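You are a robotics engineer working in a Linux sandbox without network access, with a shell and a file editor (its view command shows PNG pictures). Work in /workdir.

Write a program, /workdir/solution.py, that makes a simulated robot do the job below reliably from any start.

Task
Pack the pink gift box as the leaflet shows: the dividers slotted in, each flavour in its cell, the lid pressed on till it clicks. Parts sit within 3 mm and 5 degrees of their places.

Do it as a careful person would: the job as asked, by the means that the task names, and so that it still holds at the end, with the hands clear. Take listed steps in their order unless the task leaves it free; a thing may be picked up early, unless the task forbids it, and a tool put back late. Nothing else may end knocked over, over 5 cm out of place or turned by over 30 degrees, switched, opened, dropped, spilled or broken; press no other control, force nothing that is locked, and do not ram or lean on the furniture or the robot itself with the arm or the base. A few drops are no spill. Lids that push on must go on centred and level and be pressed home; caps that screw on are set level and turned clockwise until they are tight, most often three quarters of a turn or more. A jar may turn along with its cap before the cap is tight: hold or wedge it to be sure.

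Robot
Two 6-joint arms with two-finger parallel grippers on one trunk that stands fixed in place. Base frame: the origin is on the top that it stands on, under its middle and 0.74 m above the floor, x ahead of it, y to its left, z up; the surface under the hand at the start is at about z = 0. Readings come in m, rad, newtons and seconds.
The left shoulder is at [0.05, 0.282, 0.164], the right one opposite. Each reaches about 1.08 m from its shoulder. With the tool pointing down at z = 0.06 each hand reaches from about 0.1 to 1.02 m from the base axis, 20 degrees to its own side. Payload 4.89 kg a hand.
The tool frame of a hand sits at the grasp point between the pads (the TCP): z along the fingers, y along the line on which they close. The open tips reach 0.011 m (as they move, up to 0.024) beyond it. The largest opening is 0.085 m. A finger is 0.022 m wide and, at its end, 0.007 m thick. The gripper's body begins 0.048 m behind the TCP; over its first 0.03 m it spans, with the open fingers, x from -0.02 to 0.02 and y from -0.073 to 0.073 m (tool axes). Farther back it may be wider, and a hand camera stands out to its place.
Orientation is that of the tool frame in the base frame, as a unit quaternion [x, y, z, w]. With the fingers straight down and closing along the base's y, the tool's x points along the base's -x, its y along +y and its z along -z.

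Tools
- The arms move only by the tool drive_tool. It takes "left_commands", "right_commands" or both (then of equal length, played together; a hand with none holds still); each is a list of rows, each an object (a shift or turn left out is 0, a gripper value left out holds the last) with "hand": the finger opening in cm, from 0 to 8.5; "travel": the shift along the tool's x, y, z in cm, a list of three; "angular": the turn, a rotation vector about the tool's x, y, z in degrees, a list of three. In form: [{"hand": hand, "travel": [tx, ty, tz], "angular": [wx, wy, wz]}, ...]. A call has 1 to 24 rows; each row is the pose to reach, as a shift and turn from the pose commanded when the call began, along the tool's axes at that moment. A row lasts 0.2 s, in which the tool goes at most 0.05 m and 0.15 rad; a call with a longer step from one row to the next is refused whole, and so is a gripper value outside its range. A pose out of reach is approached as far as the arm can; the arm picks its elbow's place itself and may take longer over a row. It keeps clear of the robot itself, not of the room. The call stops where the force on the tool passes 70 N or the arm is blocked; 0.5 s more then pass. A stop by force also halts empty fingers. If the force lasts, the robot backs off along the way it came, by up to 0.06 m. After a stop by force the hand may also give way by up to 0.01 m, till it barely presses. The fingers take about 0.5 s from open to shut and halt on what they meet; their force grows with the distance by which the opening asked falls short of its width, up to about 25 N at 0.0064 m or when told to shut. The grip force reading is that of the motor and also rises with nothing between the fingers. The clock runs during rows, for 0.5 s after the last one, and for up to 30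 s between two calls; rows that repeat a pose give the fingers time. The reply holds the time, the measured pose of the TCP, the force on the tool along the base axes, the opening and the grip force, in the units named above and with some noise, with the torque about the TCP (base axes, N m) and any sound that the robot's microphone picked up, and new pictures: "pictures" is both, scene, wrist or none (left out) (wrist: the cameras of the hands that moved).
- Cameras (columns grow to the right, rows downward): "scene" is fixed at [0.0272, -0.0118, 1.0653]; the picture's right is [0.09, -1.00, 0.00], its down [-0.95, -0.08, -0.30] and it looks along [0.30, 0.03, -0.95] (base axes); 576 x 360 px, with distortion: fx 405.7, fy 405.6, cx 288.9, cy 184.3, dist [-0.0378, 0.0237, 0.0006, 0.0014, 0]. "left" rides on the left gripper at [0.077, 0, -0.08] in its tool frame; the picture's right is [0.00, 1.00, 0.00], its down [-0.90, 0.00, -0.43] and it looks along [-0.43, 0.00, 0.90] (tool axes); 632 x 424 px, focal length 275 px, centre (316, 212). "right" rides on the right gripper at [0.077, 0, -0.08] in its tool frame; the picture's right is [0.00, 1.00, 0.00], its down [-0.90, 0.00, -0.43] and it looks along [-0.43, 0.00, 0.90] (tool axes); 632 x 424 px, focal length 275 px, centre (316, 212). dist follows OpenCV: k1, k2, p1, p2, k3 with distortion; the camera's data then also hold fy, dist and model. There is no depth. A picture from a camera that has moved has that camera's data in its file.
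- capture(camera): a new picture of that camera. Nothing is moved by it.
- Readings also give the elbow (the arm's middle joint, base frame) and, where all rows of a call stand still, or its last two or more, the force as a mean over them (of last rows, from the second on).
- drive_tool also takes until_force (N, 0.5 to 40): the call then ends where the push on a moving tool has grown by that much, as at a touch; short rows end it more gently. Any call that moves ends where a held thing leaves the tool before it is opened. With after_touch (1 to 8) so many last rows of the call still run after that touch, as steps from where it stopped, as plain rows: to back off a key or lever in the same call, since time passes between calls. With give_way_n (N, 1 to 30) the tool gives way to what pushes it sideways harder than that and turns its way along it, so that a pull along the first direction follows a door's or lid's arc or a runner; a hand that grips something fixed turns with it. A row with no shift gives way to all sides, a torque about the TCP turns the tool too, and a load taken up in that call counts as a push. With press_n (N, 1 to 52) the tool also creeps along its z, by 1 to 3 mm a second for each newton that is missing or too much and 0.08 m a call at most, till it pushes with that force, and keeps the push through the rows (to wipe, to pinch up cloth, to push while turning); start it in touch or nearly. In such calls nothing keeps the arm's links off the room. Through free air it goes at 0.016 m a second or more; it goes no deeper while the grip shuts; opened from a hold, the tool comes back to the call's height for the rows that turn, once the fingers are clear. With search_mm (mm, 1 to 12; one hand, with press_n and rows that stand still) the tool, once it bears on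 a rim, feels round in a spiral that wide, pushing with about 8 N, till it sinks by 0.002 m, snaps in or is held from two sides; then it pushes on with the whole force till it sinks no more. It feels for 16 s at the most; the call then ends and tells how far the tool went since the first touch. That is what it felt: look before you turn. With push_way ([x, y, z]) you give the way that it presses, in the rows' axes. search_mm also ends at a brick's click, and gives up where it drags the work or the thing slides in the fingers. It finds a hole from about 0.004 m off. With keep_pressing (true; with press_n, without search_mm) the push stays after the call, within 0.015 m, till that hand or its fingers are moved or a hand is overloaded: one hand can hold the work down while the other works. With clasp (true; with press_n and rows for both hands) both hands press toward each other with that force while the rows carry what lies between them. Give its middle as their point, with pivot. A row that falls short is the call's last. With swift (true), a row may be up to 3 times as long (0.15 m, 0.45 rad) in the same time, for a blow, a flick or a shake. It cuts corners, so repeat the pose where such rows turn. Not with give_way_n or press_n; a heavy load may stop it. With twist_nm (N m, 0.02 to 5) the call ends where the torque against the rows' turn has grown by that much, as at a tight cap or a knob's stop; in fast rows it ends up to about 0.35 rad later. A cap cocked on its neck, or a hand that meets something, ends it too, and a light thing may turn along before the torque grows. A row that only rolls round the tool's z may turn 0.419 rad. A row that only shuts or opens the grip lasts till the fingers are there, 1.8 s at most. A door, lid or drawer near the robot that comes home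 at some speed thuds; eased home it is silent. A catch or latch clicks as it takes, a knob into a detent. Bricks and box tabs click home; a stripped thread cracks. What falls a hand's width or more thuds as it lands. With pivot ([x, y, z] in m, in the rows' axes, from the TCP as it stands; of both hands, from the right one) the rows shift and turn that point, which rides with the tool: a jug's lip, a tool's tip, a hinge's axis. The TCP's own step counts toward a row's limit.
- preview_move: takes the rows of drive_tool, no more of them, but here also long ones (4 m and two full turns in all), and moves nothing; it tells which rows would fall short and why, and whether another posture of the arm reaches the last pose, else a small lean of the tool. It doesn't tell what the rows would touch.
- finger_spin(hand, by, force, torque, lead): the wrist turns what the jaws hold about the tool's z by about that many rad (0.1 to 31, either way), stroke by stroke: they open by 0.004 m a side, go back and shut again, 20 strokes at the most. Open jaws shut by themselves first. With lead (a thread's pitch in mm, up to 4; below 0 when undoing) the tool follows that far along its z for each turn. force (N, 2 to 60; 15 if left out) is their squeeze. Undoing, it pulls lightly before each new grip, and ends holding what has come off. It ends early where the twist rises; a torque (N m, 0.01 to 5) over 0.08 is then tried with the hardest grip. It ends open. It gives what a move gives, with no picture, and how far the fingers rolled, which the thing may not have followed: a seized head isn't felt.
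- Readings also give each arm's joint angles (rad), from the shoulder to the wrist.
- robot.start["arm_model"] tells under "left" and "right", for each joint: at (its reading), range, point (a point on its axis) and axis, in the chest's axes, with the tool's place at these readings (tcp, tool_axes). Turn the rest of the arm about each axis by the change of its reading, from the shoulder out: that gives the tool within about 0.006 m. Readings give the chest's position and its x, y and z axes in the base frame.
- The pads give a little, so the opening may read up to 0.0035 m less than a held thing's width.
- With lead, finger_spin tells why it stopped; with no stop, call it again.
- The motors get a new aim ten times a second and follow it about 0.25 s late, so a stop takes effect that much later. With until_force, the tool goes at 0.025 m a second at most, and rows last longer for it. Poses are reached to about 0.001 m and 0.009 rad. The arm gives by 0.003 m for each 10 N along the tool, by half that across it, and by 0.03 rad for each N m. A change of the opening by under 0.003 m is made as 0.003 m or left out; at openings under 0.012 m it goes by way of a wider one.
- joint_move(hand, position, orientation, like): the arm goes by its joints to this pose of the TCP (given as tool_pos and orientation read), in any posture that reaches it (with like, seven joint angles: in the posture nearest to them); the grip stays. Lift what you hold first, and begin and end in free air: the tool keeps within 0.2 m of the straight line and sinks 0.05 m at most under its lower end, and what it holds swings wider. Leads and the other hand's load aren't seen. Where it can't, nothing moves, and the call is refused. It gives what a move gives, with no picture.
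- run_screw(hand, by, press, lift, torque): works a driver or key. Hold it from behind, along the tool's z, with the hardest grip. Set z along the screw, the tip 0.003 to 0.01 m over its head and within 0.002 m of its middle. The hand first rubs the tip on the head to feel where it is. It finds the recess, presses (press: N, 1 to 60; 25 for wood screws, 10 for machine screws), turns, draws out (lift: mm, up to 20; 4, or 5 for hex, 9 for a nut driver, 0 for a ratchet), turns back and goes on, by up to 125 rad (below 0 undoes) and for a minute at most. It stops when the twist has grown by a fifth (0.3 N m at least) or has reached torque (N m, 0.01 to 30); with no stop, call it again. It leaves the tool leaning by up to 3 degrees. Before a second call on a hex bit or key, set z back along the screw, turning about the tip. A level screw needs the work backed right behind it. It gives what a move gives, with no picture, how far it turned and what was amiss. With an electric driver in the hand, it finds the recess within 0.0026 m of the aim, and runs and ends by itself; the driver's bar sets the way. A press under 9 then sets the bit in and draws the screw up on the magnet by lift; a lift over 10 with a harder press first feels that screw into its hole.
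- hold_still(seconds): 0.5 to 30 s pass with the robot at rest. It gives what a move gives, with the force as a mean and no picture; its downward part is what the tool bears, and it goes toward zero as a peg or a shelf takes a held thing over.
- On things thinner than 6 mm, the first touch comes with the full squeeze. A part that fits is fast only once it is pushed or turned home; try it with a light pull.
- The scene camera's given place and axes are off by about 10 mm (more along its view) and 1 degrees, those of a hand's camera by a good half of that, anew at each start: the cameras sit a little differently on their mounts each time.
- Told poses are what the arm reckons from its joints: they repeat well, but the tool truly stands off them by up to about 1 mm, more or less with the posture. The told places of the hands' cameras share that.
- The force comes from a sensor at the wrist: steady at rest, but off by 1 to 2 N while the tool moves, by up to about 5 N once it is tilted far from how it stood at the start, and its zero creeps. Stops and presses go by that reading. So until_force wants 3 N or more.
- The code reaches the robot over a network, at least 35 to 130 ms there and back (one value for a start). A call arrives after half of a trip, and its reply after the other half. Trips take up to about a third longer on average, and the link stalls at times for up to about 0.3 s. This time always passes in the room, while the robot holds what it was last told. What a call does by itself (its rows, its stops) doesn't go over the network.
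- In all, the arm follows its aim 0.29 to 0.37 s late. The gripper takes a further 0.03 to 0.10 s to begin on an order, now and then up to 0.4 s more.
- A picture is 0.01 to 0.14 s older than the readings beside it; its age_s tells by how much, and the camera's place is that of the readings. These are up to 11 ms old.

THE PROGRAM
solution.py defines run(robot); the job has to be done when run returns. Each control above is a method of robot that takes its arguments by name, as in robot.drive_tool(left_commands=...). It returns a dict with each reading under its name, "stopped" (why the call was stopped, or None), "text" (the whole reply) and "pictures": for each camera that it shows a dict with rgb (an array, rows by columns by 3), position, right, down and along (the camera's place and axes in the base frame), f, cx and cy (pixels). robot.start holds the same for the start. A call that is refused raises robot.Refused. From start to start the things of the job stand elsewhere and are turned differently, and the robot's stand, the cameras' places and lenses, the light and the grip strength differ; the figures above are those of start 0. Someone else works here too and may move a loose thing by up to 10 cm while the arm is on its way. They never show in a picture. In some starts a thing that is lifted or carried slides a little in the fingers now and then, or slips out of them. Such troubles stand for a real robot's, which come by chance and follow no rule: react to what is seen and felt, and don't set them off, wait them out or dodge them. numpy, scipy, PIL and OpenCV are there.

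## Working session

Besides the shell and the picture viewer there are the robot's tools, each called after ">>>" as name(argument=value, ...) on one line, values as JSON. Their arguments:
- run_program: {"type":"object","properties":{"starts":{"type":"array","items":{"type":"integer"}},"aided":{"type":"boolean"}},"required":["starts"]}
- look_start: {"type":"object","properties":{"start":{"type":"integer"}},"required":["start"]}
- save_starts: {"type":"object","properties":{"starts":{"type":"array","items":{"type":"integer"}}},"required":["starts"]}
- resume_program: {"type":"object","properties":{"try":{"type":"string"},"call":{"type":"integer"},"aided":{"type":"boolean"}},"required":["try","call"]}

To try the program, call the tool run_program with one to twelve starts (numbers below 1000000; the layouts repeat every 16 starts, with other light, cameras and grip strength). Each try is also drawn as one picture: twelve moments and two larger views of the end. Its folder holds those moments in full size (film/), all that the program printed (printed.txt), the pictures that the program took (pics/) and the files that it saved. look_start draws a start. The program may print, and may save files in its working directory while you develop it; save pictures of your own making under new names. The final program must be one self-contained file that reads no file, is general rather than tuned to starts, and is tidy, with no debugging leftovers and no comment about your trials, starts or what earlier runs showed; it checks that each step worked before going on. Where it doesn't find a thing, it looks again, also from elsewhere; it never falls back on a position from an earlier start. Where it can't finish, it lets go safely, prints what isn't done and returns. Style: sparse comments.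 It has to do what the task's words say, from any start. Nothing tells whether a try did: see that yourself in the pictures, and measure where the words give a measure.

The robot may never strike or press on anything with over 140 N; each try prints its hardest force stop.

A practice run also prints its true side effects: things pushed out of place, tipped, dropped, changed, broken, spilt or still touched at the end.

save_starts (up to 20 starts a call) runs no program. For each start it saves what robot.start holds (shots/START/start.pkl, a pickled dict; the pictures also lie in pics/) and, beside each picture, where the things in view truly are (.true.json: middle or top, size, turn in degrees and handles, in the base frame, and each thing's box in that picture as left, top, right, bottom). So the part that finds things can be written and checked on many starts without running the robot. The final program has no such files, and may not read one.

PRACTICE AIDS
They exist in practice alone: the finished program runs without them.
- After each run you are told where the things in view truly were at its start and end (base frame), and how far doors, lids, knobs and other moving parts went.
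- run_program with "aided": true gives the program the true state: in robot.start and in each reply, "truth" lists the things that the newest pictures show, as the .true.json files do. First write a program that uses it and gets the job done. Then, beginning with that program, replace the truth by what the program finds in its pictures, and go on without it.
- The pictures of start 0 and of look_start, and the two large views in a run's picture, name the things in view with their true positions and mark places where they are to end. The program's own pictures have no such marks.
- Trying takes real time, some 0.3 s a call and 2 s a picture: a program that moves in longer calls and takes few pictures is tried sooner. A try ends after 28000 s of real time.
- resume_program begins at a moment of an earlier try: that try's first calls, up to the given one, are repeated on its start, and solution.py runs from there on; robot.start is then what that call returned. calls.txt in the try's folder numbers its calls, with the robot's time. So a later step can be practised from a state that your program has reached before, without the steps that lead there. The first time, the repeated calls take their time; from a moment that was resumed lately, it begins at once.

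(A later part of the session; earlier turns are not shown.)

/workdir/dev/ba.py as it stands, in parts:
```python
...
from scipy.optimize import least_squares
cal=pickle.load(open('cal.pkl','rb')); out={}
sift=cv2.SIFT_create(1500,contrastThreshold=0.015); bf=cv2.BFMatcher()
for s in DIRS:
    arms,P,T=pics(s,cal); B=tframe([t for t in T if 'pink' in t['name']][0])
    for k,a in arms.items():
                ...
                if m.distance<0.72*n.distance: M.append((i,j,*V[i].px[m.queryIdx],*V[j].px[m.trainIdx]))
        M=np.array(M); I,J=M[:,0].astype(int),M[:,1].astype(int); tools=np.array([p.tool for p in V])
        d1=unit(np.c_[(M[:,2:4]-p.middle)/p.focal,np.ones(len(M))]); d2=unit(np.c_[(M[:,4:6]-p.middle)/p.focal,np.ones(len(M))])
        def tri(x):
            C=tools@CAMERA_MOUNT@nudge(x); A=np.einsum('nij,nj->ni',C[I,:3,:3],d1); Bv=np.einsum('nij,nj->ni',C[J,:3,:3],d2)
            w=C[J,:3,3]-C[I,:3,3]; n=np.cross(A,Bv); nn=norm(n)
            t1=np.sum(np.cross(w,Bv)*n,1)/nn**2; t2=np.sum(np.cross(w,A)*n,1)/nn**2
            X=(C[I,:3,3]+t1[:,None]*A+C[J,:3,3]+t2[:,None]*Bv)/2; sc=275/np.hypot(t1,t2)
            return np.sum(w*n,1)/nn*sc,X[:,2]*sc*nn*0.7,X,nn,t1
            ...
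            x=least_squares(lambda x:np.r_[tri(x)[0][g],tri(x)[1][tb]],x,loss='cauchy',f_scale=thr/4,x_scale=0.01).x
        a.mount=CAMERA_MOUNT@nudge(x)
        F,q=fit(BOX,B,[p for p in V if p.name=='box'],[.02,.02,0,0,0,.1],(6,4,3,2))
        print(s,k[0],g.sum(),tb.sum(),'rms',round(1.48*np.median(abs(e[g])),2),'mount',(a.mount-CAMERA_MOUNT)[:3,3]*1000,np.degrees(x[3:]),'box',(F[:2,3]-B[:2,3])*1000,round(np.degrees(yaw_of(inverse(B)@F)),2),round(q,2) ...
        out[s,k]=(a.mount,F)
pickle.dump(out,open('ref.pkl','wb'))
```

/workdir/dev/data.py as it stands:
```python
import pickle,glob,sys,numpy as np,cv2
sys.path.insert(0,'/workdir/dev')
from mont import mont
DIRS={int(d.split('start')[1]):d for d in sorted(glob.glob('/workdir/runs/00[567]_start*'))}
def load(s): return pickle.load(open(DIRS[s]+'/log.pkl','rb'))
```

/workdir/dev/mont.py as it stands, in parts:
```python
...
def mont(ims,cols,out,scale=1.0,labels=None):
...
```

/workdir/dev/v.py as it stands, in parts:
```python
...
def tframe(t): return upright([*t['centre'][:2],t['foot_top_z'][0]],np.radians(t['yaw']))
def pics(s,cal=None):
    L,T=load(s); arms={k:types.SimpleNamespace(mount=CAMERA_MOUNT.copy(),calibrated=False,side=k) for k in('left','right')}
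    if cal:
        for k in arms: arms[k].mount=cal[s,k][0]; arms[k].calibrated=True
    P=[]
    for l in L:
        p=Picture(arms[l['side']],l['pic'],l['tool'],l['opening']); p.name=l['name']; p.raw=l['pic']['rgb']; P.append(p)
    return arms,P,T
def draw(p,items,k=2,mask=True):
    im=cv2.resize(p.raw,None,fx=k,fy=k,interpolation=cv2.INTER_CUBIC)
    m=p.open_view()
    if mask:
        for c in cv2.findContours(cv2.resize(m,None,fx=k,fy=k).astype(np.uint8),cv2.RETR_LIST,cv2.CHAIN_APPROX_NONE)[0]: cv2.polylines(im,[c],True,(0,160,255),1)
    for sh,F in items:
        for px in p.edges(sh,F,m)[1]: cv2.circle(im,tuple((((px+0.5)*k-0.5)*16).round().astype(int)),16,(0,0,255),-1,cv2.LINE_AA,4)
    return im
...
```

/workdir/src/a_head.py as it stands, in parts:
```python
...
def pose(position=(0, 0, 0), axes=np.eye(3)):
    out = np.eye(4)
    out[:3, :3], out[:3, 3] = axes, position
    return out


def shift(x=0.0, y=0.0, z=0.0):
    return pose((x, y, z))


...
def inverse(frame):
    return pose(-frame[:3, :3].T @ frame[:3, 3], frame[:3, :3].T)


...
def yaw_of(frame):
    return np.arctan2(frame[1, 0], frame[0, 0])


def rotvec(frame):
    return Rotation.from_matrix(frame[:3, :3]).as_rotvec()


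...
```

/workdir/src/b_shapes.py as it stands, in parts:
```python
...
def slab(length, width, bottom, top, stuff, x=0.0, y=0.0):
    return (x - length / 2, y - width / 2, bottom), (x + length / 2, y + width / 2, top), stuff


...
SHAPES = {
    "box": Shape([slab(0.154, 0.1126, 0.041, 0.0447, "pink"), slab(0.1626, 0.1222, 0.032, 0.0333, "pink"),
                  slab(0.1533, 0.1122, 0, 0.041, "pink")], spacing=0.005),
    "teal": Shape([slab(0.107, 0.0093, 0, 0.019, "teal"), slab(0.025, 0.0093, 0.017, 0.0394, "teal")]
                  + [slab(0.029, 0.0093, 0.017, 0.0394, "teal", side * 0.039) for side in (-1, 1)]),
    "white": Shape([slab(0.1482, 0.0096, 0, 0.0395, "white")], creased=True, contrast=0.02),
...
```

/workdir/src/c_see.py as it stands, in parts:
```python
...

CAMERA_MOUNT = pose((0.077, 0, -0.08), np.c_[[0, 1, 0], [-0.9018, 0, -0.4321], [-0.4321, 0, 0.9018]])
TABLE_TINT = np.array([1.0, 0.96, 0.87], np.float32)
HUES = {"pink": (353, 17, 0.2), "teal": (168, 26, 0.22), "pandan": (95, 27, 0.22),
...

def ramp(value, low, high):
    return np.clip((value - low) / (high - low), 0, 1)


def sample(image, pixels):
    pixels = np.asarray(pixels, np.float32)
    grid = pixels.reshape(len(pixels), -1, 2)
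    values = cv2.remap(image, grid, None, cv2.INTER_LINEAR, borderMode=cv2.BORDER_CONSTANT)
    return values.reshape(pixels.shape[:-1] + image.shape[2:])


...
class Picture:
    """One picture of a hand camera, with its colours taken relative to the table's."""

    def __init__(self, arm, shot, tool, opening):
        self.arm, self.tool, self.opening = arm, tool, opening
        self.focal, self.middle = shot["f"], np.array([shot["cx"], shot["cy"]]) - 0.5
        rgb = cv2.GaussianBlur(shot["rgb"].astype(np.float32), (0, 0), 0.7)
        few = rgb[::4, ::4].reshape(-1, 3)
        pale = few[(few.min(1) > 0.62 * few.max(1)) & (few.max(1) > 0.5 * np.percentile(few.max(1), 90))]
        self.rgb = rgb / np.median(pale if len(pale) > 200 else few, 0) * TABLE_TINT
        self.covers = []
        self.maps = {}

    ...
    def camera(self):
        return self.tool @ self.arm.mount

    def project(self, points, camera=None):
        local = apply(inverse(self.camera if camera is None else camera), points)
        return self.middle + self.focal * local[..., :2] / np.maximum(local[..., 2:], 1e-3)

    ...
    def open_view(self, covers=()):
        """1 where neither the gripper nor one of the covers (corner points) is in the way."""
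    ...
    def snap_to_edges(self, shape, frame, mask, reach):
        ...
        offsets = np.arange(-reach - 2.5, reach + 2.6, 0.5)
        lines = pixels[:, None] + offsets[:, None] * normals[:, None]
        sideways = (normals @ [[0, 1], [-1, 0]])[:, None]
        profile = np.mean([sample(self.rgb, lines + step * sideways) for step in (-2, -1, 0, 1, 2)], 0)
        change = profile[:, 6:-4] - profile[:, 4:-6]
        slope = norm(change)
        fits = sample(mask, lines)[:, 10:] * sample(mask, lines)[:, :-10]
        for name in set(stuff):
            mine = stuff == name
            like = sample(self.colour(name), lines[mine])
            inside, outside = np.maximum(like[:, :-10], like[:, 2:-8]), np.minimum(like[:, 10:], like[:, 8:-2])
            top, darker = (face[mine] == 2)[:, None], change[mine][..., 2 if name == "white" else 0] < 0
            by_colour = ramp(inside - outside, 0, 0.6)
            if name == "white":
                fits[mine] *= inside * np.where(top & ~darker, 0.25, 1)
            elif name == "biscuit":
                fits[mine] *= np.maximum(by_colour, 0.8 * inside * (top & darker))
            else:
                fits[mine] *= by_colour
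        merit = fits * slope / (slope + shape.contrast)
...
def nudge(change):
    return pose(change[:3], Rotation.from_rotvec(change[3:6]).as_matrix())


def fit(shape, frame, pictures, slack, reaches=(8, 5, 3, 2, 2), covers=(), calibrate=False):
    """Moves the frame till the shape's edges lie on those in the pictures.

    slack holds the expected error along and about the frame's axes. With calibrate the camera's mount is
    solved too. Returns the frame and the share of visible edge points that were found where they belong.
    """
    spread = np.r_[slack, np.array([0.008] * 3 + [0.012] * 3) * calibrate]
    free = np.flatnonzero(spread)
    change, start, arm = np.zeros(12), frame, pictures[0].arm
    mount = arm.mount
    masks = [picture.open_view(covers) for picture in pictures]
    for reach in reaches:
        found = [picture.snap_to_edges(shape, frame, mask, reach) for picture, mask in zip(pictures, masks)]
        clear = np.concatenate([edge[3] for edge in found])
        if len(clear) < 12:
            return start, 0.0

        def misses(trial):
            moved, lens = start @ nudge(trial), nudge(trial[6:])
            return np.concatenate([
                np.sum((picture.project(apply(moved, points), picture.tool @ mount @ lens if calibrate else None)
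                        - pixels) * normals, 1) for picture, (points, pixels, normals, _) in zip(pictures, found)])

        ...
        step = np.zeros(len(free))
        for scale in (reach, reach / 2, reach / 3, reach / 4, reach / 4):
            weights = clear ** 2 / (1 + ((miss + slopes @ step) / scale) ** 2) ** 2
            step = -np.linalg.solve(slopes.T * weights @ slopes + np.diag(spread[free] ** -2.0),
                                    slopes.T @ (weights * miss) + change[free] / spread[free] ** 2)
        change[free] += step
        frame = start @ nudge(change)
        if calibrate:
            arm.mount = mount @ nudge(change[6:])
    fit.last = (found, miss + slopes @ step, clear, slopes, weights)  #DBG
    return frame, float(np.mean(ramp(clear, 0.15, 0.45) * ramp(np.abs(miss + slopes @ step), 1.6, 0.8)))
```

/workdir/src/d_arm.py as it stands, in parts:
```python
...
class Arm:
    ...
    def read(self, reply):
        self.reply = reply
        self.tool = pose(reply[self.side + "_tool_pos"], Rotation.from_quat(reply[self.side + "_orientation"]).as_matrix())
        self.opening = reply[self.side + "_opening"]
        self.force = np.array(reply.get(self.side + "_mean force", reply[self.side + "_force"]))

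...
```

```bash
cd /workdir/dev && cat > e2.py <<'EOF'
from v import *
np.set_printoptions(precision=2)
for s,k in ((0,'left'),(3,'right'),(14,'right')):
    L=[l for l in load(s)[0] if l['side']==k]; D=[]
    for l in L:
        c=l['pic']; C=pose(c['position'],np.c_[c['right'],c['down'],c['along']]); N=l['tool']@CAMERA_MOUNT
        print(s,k,l['name'][:8].ljust(8),l['tool'][:3,3],'yaw %4.0f'%np.degrees(yaw_of(l['tool'])),'base',(C-N)[:3,3]*1000,np.degrees(rotvec(C@inverse(N))),'tool',(inverse(l['tool'])@C)[:3,3]*1000,c['age_s'])
S=pickle.load(open(f'../shots/14/start.pkl','rb')); print(S['text'])
EOF
python e2.py
```

```text
0 left survey   [0.38 0.2  0.34] yaw -180 base [-0.61 -0.34 -0.65] [ 0.06 -0.03 -0.04] tool [ 77.39  -0.34 -79.2 ] 0.037
0 left survey   [0.29 0.08 0.32] yaw   54 base [-0.73 -0.65 -0.66] [ 0.05 -0.22 -0.  ] tool [ 75.89  -0.21 -79.65] 0.026
0 left survey   [ 0.3  -0.13  0.32] yaw   90 base [-0.92 -0.38 -0.45] [ 0.23 -0.14  0.04] tool [ 76.5   -0.92 -79.68] 0.027
0 left box      [0.39 0.02 0.15] yaw   74 base [-0.84 -0.73 -0.31] [ 0.16 -0.24  0.01] tool [ 76.07  -0.61 -79.69] 0.041
0 left box      [0.39 0.02 0.15] yaw  164 base [-0.65 -0.42 -0.79] [ 0.05 -0.08 -0.04] tool [ 77.51  -0.58 -79.21] 0.043
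0 left box      [0.39 0.02 0.15] yaw -106 base [-0.64 -0.28 -0.29] [-0.1  -0.04  0.05] tool [ 77.44   0.54 -79.71] 0.048
0 left box      [0.39 0.02 0.15] yaw  -16 base [-0.72 -0.24 -0.37] [-0.01 -0.27  0.08] tool [ 76.38   0.43 -79.63] 0.042
0 left long whi [ 0.27 -0.25  0.13] yaw  -90 base [-0.53 -0.15 -0.56] [-0.16 -0.11  0.01] tool [ 77.15   0.52 -79.44] 0.023
0 left long whi [ 0.14 -0.02  0.12] yaw  -38 base [-0.7  -0.23 -0.44] [ 0.02 -0.32  0.06] tool [ 76.59   0.61 -79.55] 0.041
0 left pandan f [0.3  0.28 0.15] yaw  -84 base [-0.65 -0.29 -0.39] [-0.06 -0.08  0.01] tool [ 77.23   0.68 -79.61] 0.045
0 left chocolat [0.24 0.27 0.15] yaw   96 base [-0.27 -0.54 -0.73] [ 0.2  -0.08 -0.06] tool [ 76.49  -0.33 -79.27] 0.038
0 left vanilla  [0.36 0.19 0.15] yaw   96 base [-0.46 -0.35 -0.52] [ 0.06 -0.17  0.05] tool [ 76.7   -0.5  -79.48] 0.036
3 right survey   [ 0.38 -0.2   0.34] yaw  180 base [ 0.42 -0.71  0.27] [0.14 0.09 0.02] tool [ 76.68  -0.71 -80.38] 0.026
3 right survey   [ 0.29 -0.08  0.32] yaw  -54 base [ 0.25 -0.89  0.28] [ 0.07 -0.   -0.05] tool [ 77.91   0.32 -80.01] 0.029
3 right survey   [0.3  0.13 0.32] yaw  -90 base [-0.22 -0.5   0.31] [-0.02 -0.02 -0.07] tool [ 77.57   0.22 -80.15] 0.032
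3 right box      [0.28 0.07 0.15] yaw -175 base [ 0.11 -0.81  0.49] [ 0.06  0.13 -0.02] tool [ 76.96  -0.82 -80.49] 0.038
3 right box      [0.28 0.07 0.15] yaw  -85 base [ 0.01 -0.6   0.37] [ 0.04  0.02 -0.03] tool [ 77.6    0.04 -80.37] 0.021
3 right box      [0.28 0.07 0.15] yaw    5 base [-0.12 -0.69  0.38] [ 0.04 -0.09 -0.12] tool [ 76.82   0.67 -80.39] 0.028
3 right box      [0.28 0.07 0.15] yaw   95 base [ 0.23 -0.73  0.4 ] [ 0.2   0.09 -0.05] tool [ 76.25   0.16 -80.4 ] 0.043
3 right short te [ 0.36 -0.07  0.12] yaw  151 base [ 0.1  -0.97 -0.08] [ 0.08  0.04 -0.08] tool [ 76.44  -0.8  -79.92] 0.039
3 right long whi [0.09 0.09 0.12] yaw  105 base [ 0.27 -0.7   0.29] [ 0.25  0.12 -0.04] tool [ 76.25   0.08 -80.29] 0.026
3 right long whi [ 0.04 -0.18  0.12] yaw  122 base [ 0.05 -0.48  0.23] [ 0.17  0.11 -0.02] tool [ 76.57  -0.21 -80.23] 0.039
3 right clear gi [ 0.45 -0.28  0.14] yaw -169 base [ 0.12 -0.67  0.24] [ 0.12  0.21 -0.06] tool [ 77.01  -0.68 -80.24] 0.045
14 right survey   [ 0.38 -0.2   0.34] yaw  180 base [ 1.82  0.8  -8.03] [-0.01  0.2  -0.03] tool [ 72.88   0.8  -72.87] 0.029
14 right survey   [ 0.29 -0.08  0.32] yaw  -54 base [-0.79  1.98 -8.28] [-0.1  -0.02 -0.01] tool [ 72.59  -0.55 -72.69] 0.033
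14 right survey   [0.3  0.13 0.32] yaw  -90 base [ 0.25  2.34 -8.02] [-0.15  0.08  0.01] tool [ 72.39  -0.22 -73.03] 0.03
14 right box      [ 0.34 -0.04  0.15] yaw   17 base [-3.52 -0.75 -7.5 ] [-0.02 -0.05  0.03] tool [ 73.42  -0.3  -72.5 ] 0.033
14 right box      [ 0.34 -0.04  0.15] yaw  107 base [ 1.54 -3.1  -7.22] [0.15 0.12 0.05] tool [ 73.6    0.58 -72.78] 0.039
14 right box      [ 0.34 -0.04  0.15] yaw -163 base [ 3.95  2.06 -7.17] [-0.08  0.19 -0.07] tool [ 72.63   0.84 -72.82] 0.03
14 right box      [ 0.34 -0.04  0.15] yaw  -73 base [-0.63  4.52 -7.18] [-0.2  -0.03  0.03] tool [ 72.51  -0.7  -72.8 ] 0.041
14 right short te [ 0.19 -0.08  0.12] yaw  -98 base [ 0.61  4.64 -7.13] [-0.15 -0.01  0.02] tool [ 72.3    0.02 -72.88] 0.019
14 right long whi [ 0.13 -0.14  0.12] yaw   75 base [-0.75 -2.77 -7.69] [ 0.01  0.01 -0.01] tool [ 74.11   0.01 -72.32] 0.021
14 right long whi [ 0.28 -0.2   0.13] yaw  149 base [ 3.64 -1.11 -7.31] [ 0.06  0.19 -0.05] tool [ 73.33   0.93 -72.68] 0.021
14 right clear gi [ 0.45 -0.25  0.14] yaw   85 base [-0.16 -3.25 -7.37] [0.15 0.02 0.02] tool [ 73.78   0.13 -72.62] 0.034
t: 0.0
left_tool_pos: [0.6188, 0.4194, 0.3068]
left_orientation: [-0.001, 1.0, 0.0, 0.001]
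left_force: [0.0, 0.0, 0.0]
left_ft_torque: [0.0, 0.0, 0.0]
left_opening: 0.0851
left_finger_force: 0.2
left_joint angles: [-0.241, 0.122, 0.0, 1.543, 1.667, 1.571, -0.241]
left_elbow: [0.1121, 0.4259, 0.5861]
right_tool_pos: [0.549, -0.1159, 0.3139]
right_orientation: [0.0, 1.0, 0.0, 0.0]
right_force: [0.0, 0.0, 0.0]
right_ft_torque: [0.0, 0.0, 0.0]
right_opening: 0.0851
right_finger_force: 0.0
right_joint angles: [0.321, 0.164, 0.0, 1.478, 1.641, 1.571, 0.321]
right_elbow: [0.123, -0.3919, 0.5832]
chest position: [0.0, -0.0001, 0.1642]
chest axes: [[1.0, 0.0, 0.0], [0.0, 1.0, 0.0], [0.0, 0.0, 1.0]]
```

```bash
cd /workdir && python - <<'EOF'
import re
s=open('src/c_see.py').read()
s=s.replace('''CAMERA_MOUNT = pose((0.077, 0, -0.08), np.c_[[0, 1, 0], [-0.9018, 0, -0.4321], [-0.4321, 0, 0.9018]])
''','')
s=s.replace('''def ramp(value''','''EDGE_TINTS = {"pink": (1, -1.04, 0), "teal": (-1.4, 1, 0.5)}


def told_camera(shot):
    return pose(shot["position"], Rotation.from_matrix(np.c_[shot["right"], shot["down"], shot["along"]]).as_matrix())


def ramp(value''',1).replace('''0.14)}


EDGE_TINTS''','''0.14)}
EDGE_TINTS''')
s=s.replace('''    def __init__(self, arm, shot, tool, opening):
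        self.arm, self.tool, self.opening = arm, tool, opening
''','''    def __init__(self, arm, shot, opening):
        self.arm, self.told, self.opening = arm, told_camera(shot), opening
''')
s=s.replace('''        return self.tool @ self.arm.mount
''','''        return self.told @ self.arm.lens

    @property
    def tool(self):
        return self.told @ inverse(self.arm.mount)
''')
s=s.replace('''            mine = stuff == name
''','''            mine = stuff == name
            if name in EDGE_TINTS:
                slope[mine] = np.maximum(-change[mine] @ EDGE_TINTS[name], 0)
''')
s=s.replace('''    mount = arm.mount
''','''    lens = arm.lens
''').replace('''moved, lens = start @ nudge(trial), nudge(trial[6:])''','''moved, bent = start @ nudge(trial), lens @ nudge(trial[6:])''').replace('picture.tool @ mount @ lens if','picture.told @ bent if').replace('arm.mount = mount @ nudge(change[6:])','arm.lens = lens @ nudge(change[6:])')
open('src/c_see.py','w').write(s)
v=open('dev/v.py').read()
v=v[:v.index('def pics(')]+'''def pics(s,cal=None,log=None):
    L,T=log or load(s); arms={}
    for k in('left','right'):
        Ms=[inverse(l['tool'])@told_camera(l['pic']) for l in L if l['side']==k]
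        M=pose(np.mean([m[:3,3] for m in Ms],0),Rotation.from_matrix([m[:3,:3] for m in Ms]).mean().as_matrix())
        arms[k]=types.SimpleNamespace(mount=M,lens=np.eye(4),calibrated=False,side=k)
    if cal:
        for k in arms: arms[k].lens=cal[s,k][0]; arms[k].calibrated=True
    P=[]
    for l in L:
        p=Picture(arms[l['side']],l['pic'],l['opening']); p.name=l['name']; p.raw=l['pic']['rgb']; P.append(p)
    return arms,P,T
'''+v[v.index('def draw('):]
open('dev/v.py','w').write(v)
b=open('dev/ba.py').read()
b=b.replace("cal=pickle.load(open('cal.pkl','rb')); out={}","out={}").replace("pics(s,cal)","pics(s)").replace("tools=np.array([p.tool for p in V])","tools=np.array([p.told for p in V])").replace("tools@CAMERA_MOUNT@nudge(x)","tools@nudge(x)").replace("a.mount=CAMERA_MOUNT@nudge(x)","a.lens=nudge(x); a.calibrated=True").replace("(a.mount-CAMERA_MOUNT)[:3,3]*1000","x[:3]*1000").replace("(a.mount,F)","(a.lens,F)")
open('dev/ba.py','w').write(b)
EOF
cd dev && time python ba.py
```

```text
Traceback (most recent call last):
  File "/workdir/dev/ba.py", line 33, in <module>
    F,q=fit(BOX,B,[p for p in V if p.name=='box'],[.02,.02,0,0,0,.1],(6,4,3,2))
            ^^^
NameError: name 'BOX' is not defined

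real	0m1.794s
user	0m2.305s
sys	0m0.212s
```

```bash
cd /workdir/dev && sed -i "s/^out={}/out={}; BOX=SHAPES['box']/" ba.py && time python ba.py && python dims.py
```

```text
1 l 336 14 rms 0.36 mount [ 4.73  3.51 -7.  ] [-0.43 -0.03  0.13] box [-0.74  1.33] 0.43 0.63
1 r 164 12 rms 0.31 mount [ 0.78 -1.78  1.76] [ 0.35 -0.47  0.15] box [-0.06 -1.69] 0.26 0.65
13 l 174 67 rms 0.24 mount [-1.12  4.97  8.36] [0.38 0.39 0.31] box [0.43 0.12] 0.46 0.65
13 r 89 6 rms 0.24 mount [-0.14 -5.42  7.25] [ 0.78 -0.41  0.18] box [-0.58 -1.46] 0.31 0.72
0 l 508 77 rms 0.26 mount [ 0.34 -1.04  4.41] [ 0.23 -0.39  0.24] box [0.08 0.1 ] -0.3 0.63
0 r 436 59 rms 0.26 mount [ 2.22 -6.24  2.71] [-0.91 -0.42 -0.33] box [-0.15  1.17] -0.38 0.67
10 l 242 40 rms 0.29 mount [-8.66  2.72  2.07] [ 0.69 -0.03  0.14] box [ 0.49 -0.6 ] 0.06 0.6
10 r 163 24 rms 0.29 mount [ 3.73 -1.35 -7.82] [ 0.02 -0.25  0.64] box [ 0.03 -0.48] 0.07 0.64
11 l 245 26 rms 0.35 mount [-1.75 -4.24  2.99] [-0.01 -0.82 -0.08] box [-0.35  0.3 ] 0.35 0.69
11 r 524 39 rms 0.25 mount [9.27 0.93 1.61] [-0.21 -0.07  0.02] box [ 1.8  -0.65] 0.02 0.63
12 l 428 112 rms 0.23 mount [-4.06 -3.81 -7.59] [ 0.18 -0.67 -0.28] box [ 1.56 -0.19] -0.53 0.6
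12 r 289 33 rms 0.27 mount [ 2.87 -0.45 -2.35] [ 0.44 -0.32 -0.15] box [ 1.47 -0.76] -0.48 0.63
2 l 277 44 rms 0.28 mount [3.16 2.99 7.55] [-0.01 -0.54  0.35] box [ 0.3  -1.06] -0.29 0.69
2 r 217 47 rms 0.36 mount [-6.25 -5.54 -3.02] [ 0.78  0.12 -0.05] box [ 0.31 -0.01] -0.19 0.61
3 l 287 47 rms 0.29 mount [5.31 7.07 9.39] [ 0.59 -0.36  0.1 ] box [0.06 0.79] -0.5 0.75
3 r 330 8 rms 0.4 mount [ 1.85 -0.35 15.75] [-0.38  0.23 -0.27] box [ 1.12 -0.02] -0.25 0.6
4 l 205 28 rms 0.36 mount [1.08 3.6  0.24] [ 0.14 -0.75  0.08] box [ 0.56 -0.92] -0.25 0.71
4 r 176 19 rms 0.26 mount [-5.7  -2.76  5.95] [-0.16  0.   -0.48] box [0.04 0.09] 0.1 0.55
5 l 333 51 rms 0.31 mount [-2.76  1.03 -4.15] [ 0.59  0.04 -0.24] box [-0.26 -0.62] -0.48 0.67
5 r 347 29 rms 0.31 mount [ 0.24 -3.21  0.65] [ 0.4  -0.21 -0.05] box [-0.49 -1.02] -0.1 0.61
6 l 535 102 rms 0.25 mount [ 3.33 -2.    1.67] [ 0.21  0.15 -0.74] box [-0.    0.12] -0.09 0.64
6 r 331 8 rms 0.29 mount [-1.6  -2.11  6.86] [-0.31 -0.33 -0.3 ] box [ 0.82 -0.07] -0.14 0.61
7 l 108 12 rms 0.41 mount [ -4.42  -2.18 -12.74] [-0.23  0.47  0.43] box [0.77 2.4 ] -0.4 0.63
7 r 148 11 rms 0.36 mount [0.19 1.46 7.45] [0.19 0.02 0.16] box [ 1.57 -0.88] -0.43 0.71
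8 l 318 57 rms 0.32 mount [-6.33 -0.84 -7.18] [-0.21  0.62  0.04] box [-0.69 -1.5 ] -0.52 0.58
8 r 393 9 rms 0.28 mount [ 1.11  4.22 -1.9 ] [ 0.17  0.4  -0.08] box [ 0.68 -0.38] -0.87 0.46
9 l 306 36 rms 0.36 mount [1.03 1.72 4.63] [-0.25 -0.45  0.19] box [-0.39 -0.98] -0.28 0.6
9 r 200 72 rms 0.21 mount [-0.44  3.78  9.04] [ 0.03  0.32 -0.16] box [ 0.73 -0.14] -0.31 0.59
14 l 482 51 rms 0.3 mount [8.91 6.06 2.2 ] [-0.19  0.01 -0.19] box [ 0.48 -0.38] 0.35 0.57
14 r 228 33 rms 0.31 mount [  3.76   1.65 -21.94] [-0.22 -0.09 -0.29] box [0.76 0.66] 0.26 0.68
15 l 340 14 rms 0.4 mount [7.07 3.32 2.95] [ 0.07  0.1  -0.  ] box [ 1.46 -1.13] 0.03 0.49
15 r 337 33 rms 0.31 mount [-1.44 -0.79 -2.56] [ 0.19 -0.09  0.19] box [-0.43  0.38] 0.13 0.61
17 l 491 31 rms 0.31 mount [ 8.26 -1.39 -1.9 ] [-0.2  -0.4   0.08] box [-0.57 -0.51] 0.38 0.63
17 r 330 38 rms 0.28 mount [ 1.01  1.86 -6.53] [ 0.35 -0.34 -0.11] box [-0.15 -0.85] 0.49 0.73
29 l 174 26 rms 0.36 mount [ 7.18 -0.22 -1.94] [-0.46  0.14  0.52] box [-0.22  0.63] 0.45 0.56
29 r 158 41 rms 0.28 mount [ 2.59  0.67 -2.97] [-0.31 -0.62 -0.05] box [ 0.39 -0.85] 0.47 0.61
[155.8  114.76  45.32 164.07 123.08  32.31  33.84 153.8  112.85] q [0.74 0.81 0.86] rms 0.59
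[155.84 114.84  45.19 164.1  123.13  32.1   33.03 153.71 112.76] q [0.88 0.91 0.96] rms 0.4
[155.92 115.    45.08 164.12 123.17  32.15  32.83 153.68 112.72] q [0.89 0.92 0.96] rms 0.36
[155.96 115.09  45.03 164.13 123.18  32.19  32.77 153.66 112.69] q [0.88 0.92 0.96] rms 0.36
[155.99 115.14  45.   164.13 123.19  32.21  32.74 153.65 112.68] q [0.89 0.92 0.96] rms 0.36
[156.   115.17  44.99 164.13 123.19  32.23  32.73 153.65 112.67] q [0.89 0.92 0.96] rms 0.37
real	0m35.736s
user	0m47.907s
sys	0m1.256s
```

```bash
cd /workdir && python - <<'EOF'
s=open('src/b_shapes.py').read()
s=s.replace('''[slab(0.154, 0.1126, 0.041, 0.0447, "pink"), slab(0.1626, 0.1222, 0.032, 0.0333, "pink"),
                  slab(0.1533, 0.1122, 0, 0.041, "pink")]''','''[slab(0.156, 0.1151, 0.042, 0.045, "pink"), slab(0.1641, 0.1231, 0.0321, 0.0328, "pink"),
                  slab(0.1537, 0.1127, 0, 0.042, "pink")]''')
open('src/b_shapes.py','w').write(s)
s=open('src/c_see.py').read()
s=s.replace("np.array([0.008] * 3 + [0.012] * 3)","np.array([0.006, 0.006, 0.012, 0.01, 0.01, 0.01])")
open('src/c_see.py','w').write(s)
EOF
cd dev && cat > cal5.py <<'EOF'
from v import *
ref=pickle.load(open('ref.pkl','rb')); BOX=SHAPES['box']; out={}
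for s in DIRS:
    arms,P,T=pics(s); B=tframe([t for t in T if 'pink' in t['name']][0])
    for k,a in arms.items():
        V=[p for p in P if p.arm is a and p.name in('box','survey')]
        F,q=fit(BOX,B@shift(0.004,-0.004),V,[.02,.02,0,0,0,.1],(24,14,8,4),calibrate=True); a.calibrated=True
        F,q=fit(BOX,F,V,[.02,.02,0,0,0,.1],(4,3,2),calibrate=True)
        r=[]
        for p in V:
            if p.name=='box':
                G,qq=fit(BOX,F,[p],[.02,.02,0,0,0,.1],(3,2)); d=inverse(F)@G; r.append([*d[:2,3]*1000,np.degrees(yaw_of(d))])
        d=inverse(ref[s,k][0])@a.lens
        print(s,k[0],len(r),'q %.2f'%q,'vs ref',d[:3,3]*1000,np.degrees(rotvec(d)),'box',(F[:2,3]-B[:2,3])*1000,round(np.degrees(yaw_of(inverse(B)@F)),2),'resid',np.abs(r).max(0))
        out[s,k]=(a.lens,F)
pickle.dump(out,open('cal.pkl','wb'))
EOF
time python cal5.py
```

```text
1 l 3 q 0.99 vs ref [ 0.15  1.33 -0.  ] [ 0.2  -0.04 -0.02] box [-0.02  0.49] 0.31 resid [0.01 0.06 0.06]
1 r 2 q 0.98 vs ref [ 0.45 -0.1  -0.27] [ 0.   -0.05 -0.01] box [-0.34 -1.15] 0.23 resid [0.06 0.22 0.06]
13 l 3 q 0.95 vs ref [ 0.33 -0.11  0.27] [-0.02 -0.06  0.02] box [ 0.41 -0.8 ] 0.45 resid [0.23 0.07 0.04]
13 r 3 q 0.92 vs ref [-0.37  0.57 -0.89] [ 0.06  0.06 -0.08] box [-0.79 -0.82] 0.52 resid [0.06 0.03 0.03]
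0 l 4 q 1.00 vs ref [ 0.02  0.62 -0.01] [ 0.1  -0.   -0.04] box [-0.19 -0.71] -0.31 resid [0.25 0.15 0.05]
0 r 4 q 0.99 vs ref [ 0.06 -0.35  0.05] [-0.1  -0.01 -0.05] box [-0.38  0.3 ] -0.25 resid [0.32 0.23 0.05]
10 l 4 q 0.99 vs ref [-0.59 -0.1  -0.09] [-0.03  0.05  0.1 ] box [0.03 0.14] -0.02 resid [0.12 0.1  0.07]
10 r 4 q 0.97 vs ref [ 0.08 -0.02 -0.01] [-0.01 -0.01 -0.  ] box [-0.6   0.34] 0.1 resid [0.14 0.06 0.06]
11 l 4 q 1.00 vs ref [ 0.2   0.69 -0.01] [ 0.12 -0.02 -0.1 ] box [-1.32  0.47] 0.29 resid [0.14 0.09 0.06]
11 r 4 q 0.99 vs ref [-0.38 -0.29 -0.24] [-0.08  0.1  -0.12] box [ 1.02 -0.44] 0.31 resid [0.12 0.17 0.06]
12 l 4 q 0.98 vs ref [0.03 0.73 0.15] [ 0.13 -0.03 -0.01] box [1.06 0.87] -0.55 resid [0.09 0.11 0.07]
12 r 4 q 1.00 vs ref [ 0.04 -0.17  0.12] [-0.03 -0.06  0.05] box [1.09 0.14] -0.5 resid [0.2  0.14 0.03]
2 l 4 q 0.99 vs ref [-0.32  0.14 -0.14] [0.03 0.05 0.1 ] box [ 0.52 -0.12] -0.28 resid [0.19 0.05 0.04]
2 r 4 q 0.99 vs ref [ 0.63  0.42 -0.06] [ 0.07 -0.13  0.07] box [-0.44 -0.86] -0.32 resid [0.09 0.08 0.07]
3 l 4 q 0.99 vs ref [-0.25  0.47 -0.51] [0.08 0.03 0.04] box [-0.72  0.84] -0.49 resid [0.14 0.19 0.04]
3 r 4 q 0.99 vs ref [ 1.09  0.38 -0.21] [ 0.03 -0.25  0.15] box [0.27 0.31] -0.5 resid [0.05 0.11 0.04]
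4 l 4 q 0.98 vs ref [ 0.08 -0.   -0.16] [-0.03  0.03 -0.06] box [-0.21 -0.88] -0.17 resid [0.11 0.1  0.12]
4 r 4 q 0.98 vs ref [-0.44 -0.11  0.52] [ 0.02  0.1  -0.05] box [-0.94  0.32] -0.02 resid [0.1  0.13 0.04]
5 l 4 q 0.98 vs ref [ 0.23 -0.21  0.2 ] [-0.03 -0.02 -0.05] box [ 0.39 -1.34] -0.34 resid [0.05 0.25 0.04]
5 r 4 q 0.97 vs ref [-0.17  0.67  0.16] [ 0.17  0.1  -0.3 ] box [-1.16 -0.38] 0.01 resid [0.12 0.22 0.08]
6 l 4 q 0.99 vs ref [ 0.06  0.32 -0.04] [ 0.03 -0.12  0.2 ] box [-0.78  0.48] -0.3 resid [0.11 0.1  0.02]
6 r 4 q 1.00 vs ref [-0.03 -0.52  0.08] [-0.09 -0.07  0.07] box [0.24 0.12] -0.2 resid [0.11 0.11 0.13]
7 l 3 q 1.00 vs ref [ 0.49 -1.29  0.85] [-0.2  -0.07  0.05] box [1.13 1.33] -0.45 resid [0.08 0.07 0.09]
7 r 4 q 0.99 vs ref [-0.17  0.09 -0.29] [ 0.02 -0.    0.15] box [ 1.07 -0.22] -0.54 resid [0.04 0.03 0.02]
8 l 4 q 0.99 vs ref [0.1  0.42 0.24] [ 0.09  0.04 -0.2 ] box [ 0.38 -1.22] -0.3 resid [0.1  0.09 0.06]
8 r 4 q 0.99 vs ref [ 0.34 -0.77  1.07] [-0.13 -0.01 -0.24] box [-0.58 -0.13] -0.21 resid [0.07 0.12 0.02]
9 l 4 q 0.99 vs ref [ 0.25 -0.14  0.19] [-0.02 -0.07  0.21] box [-0.05 -0.01] -0.47 resid [0.15 0.07 0.11]
9 r 3 q 1.00 vs ref [ 0.09 -0.18  0.26] [-0.05  0.04 -0.08] box [0.88 0.99] -0.2 resid [0.03 0.03 0.05]
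14 l 4 q 0.99 vs ref [0.14 0.06 0.1 ] [ 0.01 -0.01 -0.12] box [-0.63 -0.21] 0.43 resid [0.06 0.14 0.09]
14 r 4 q 1.00 vs ref [ 0.09  0.34 -0.09] [ 0.04 -0.    0.02] box [-0.21  0.7 ] 0.27 resid [0.15 0.16 0.05]
15 l 4 q 1.00 vs ref [-0.15  0.41  0.43] [0.06 0.   0.01] box [0.81 0.29] 0.04 resid [0.23 0.26 0.07]
15 r 4 q 0.98 vs ref [ 0.32 -0.1   0.12] [-0.01 -0.09  0.05] box [-0.89 -0.43] -0.04 resid [0.17 0.21 0.06]
17 l 4 q 1.00 vs ref [0.1  0.35 0.03] [ 0.1   0.03 -0.13] box [-1.36  0.13] 0.46 resid [0.17 0.1  0.07]
17 r 3 q 1.00 vs ref [ 0.16  0.16 -0.13] [ 0.04 -0.04  0.07] box [-0.71 -0.17] 0.38 resid [0.03 0.19 0.07]
29 l 4 q 0.96 vs ref [ 0.02 -0.07  0.28] [-0.04 -0.02  0.06] box [-0.87 -0.48] 0.35 resid [0.15 0.11 0.07]
29 r 4 q 0.95 vs ref [-0.22  0.04  0.09] [ 0.01  0.07 -0.05] box [0.14 0.12] 0.63 resid [0.09 0.18 0.06]
real	0m9.416s
user	0m9.465s
sys	0m0.228s
```

```bash
cd /workdir
cd dev && cat > d1.py <<'EOF'
from v import *
cal=pickle.load(open('cal.pkl','rb'))
xs,ys=np.arange(0.7,-0.05,-0.002),np.arange(0.6,-0.6,-0.002)
ims=[]
for s in map(int,sys.argv[1:]):
    arms,P,T=pics(s,cal); V=[p for p in P if p.name=='survey']
    G=np.stack(np.broadcast_arrays(xs[:,None],ys[None],0.04),-1)
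    acc=0;w=0;al=[]
    for p in V:
        px=p.project(G); m=sample(p.open_view(),px)>0.99
        im=sample(p.rgb,px); al.append(np.where(m[...,None],im,np.nan))
    al=np.array(al)
    ims.append(np.clip(np.nan_to_num(np.nanmedian(al,0))*170,0,255).astype(np.uint8))
    print(s,[(t['name'],t['centre'],t['size'],t['yaw']) for t in T if 'snack' in t['name']])
mont(ims,3,'../pics/p1.png')
EOF
python d1.py 0 1 3 7 10 12 13 14 29 2>&1 | grep -v -i warn
```

```text
  ims.append(np.clip(np.nan_to_num(np.nanmedian(al,0))*170,0,255).astype(np.uint8))
0 []
1 []
3 []
7 []
10 []
12 []
13 []
14 []
29 []
```

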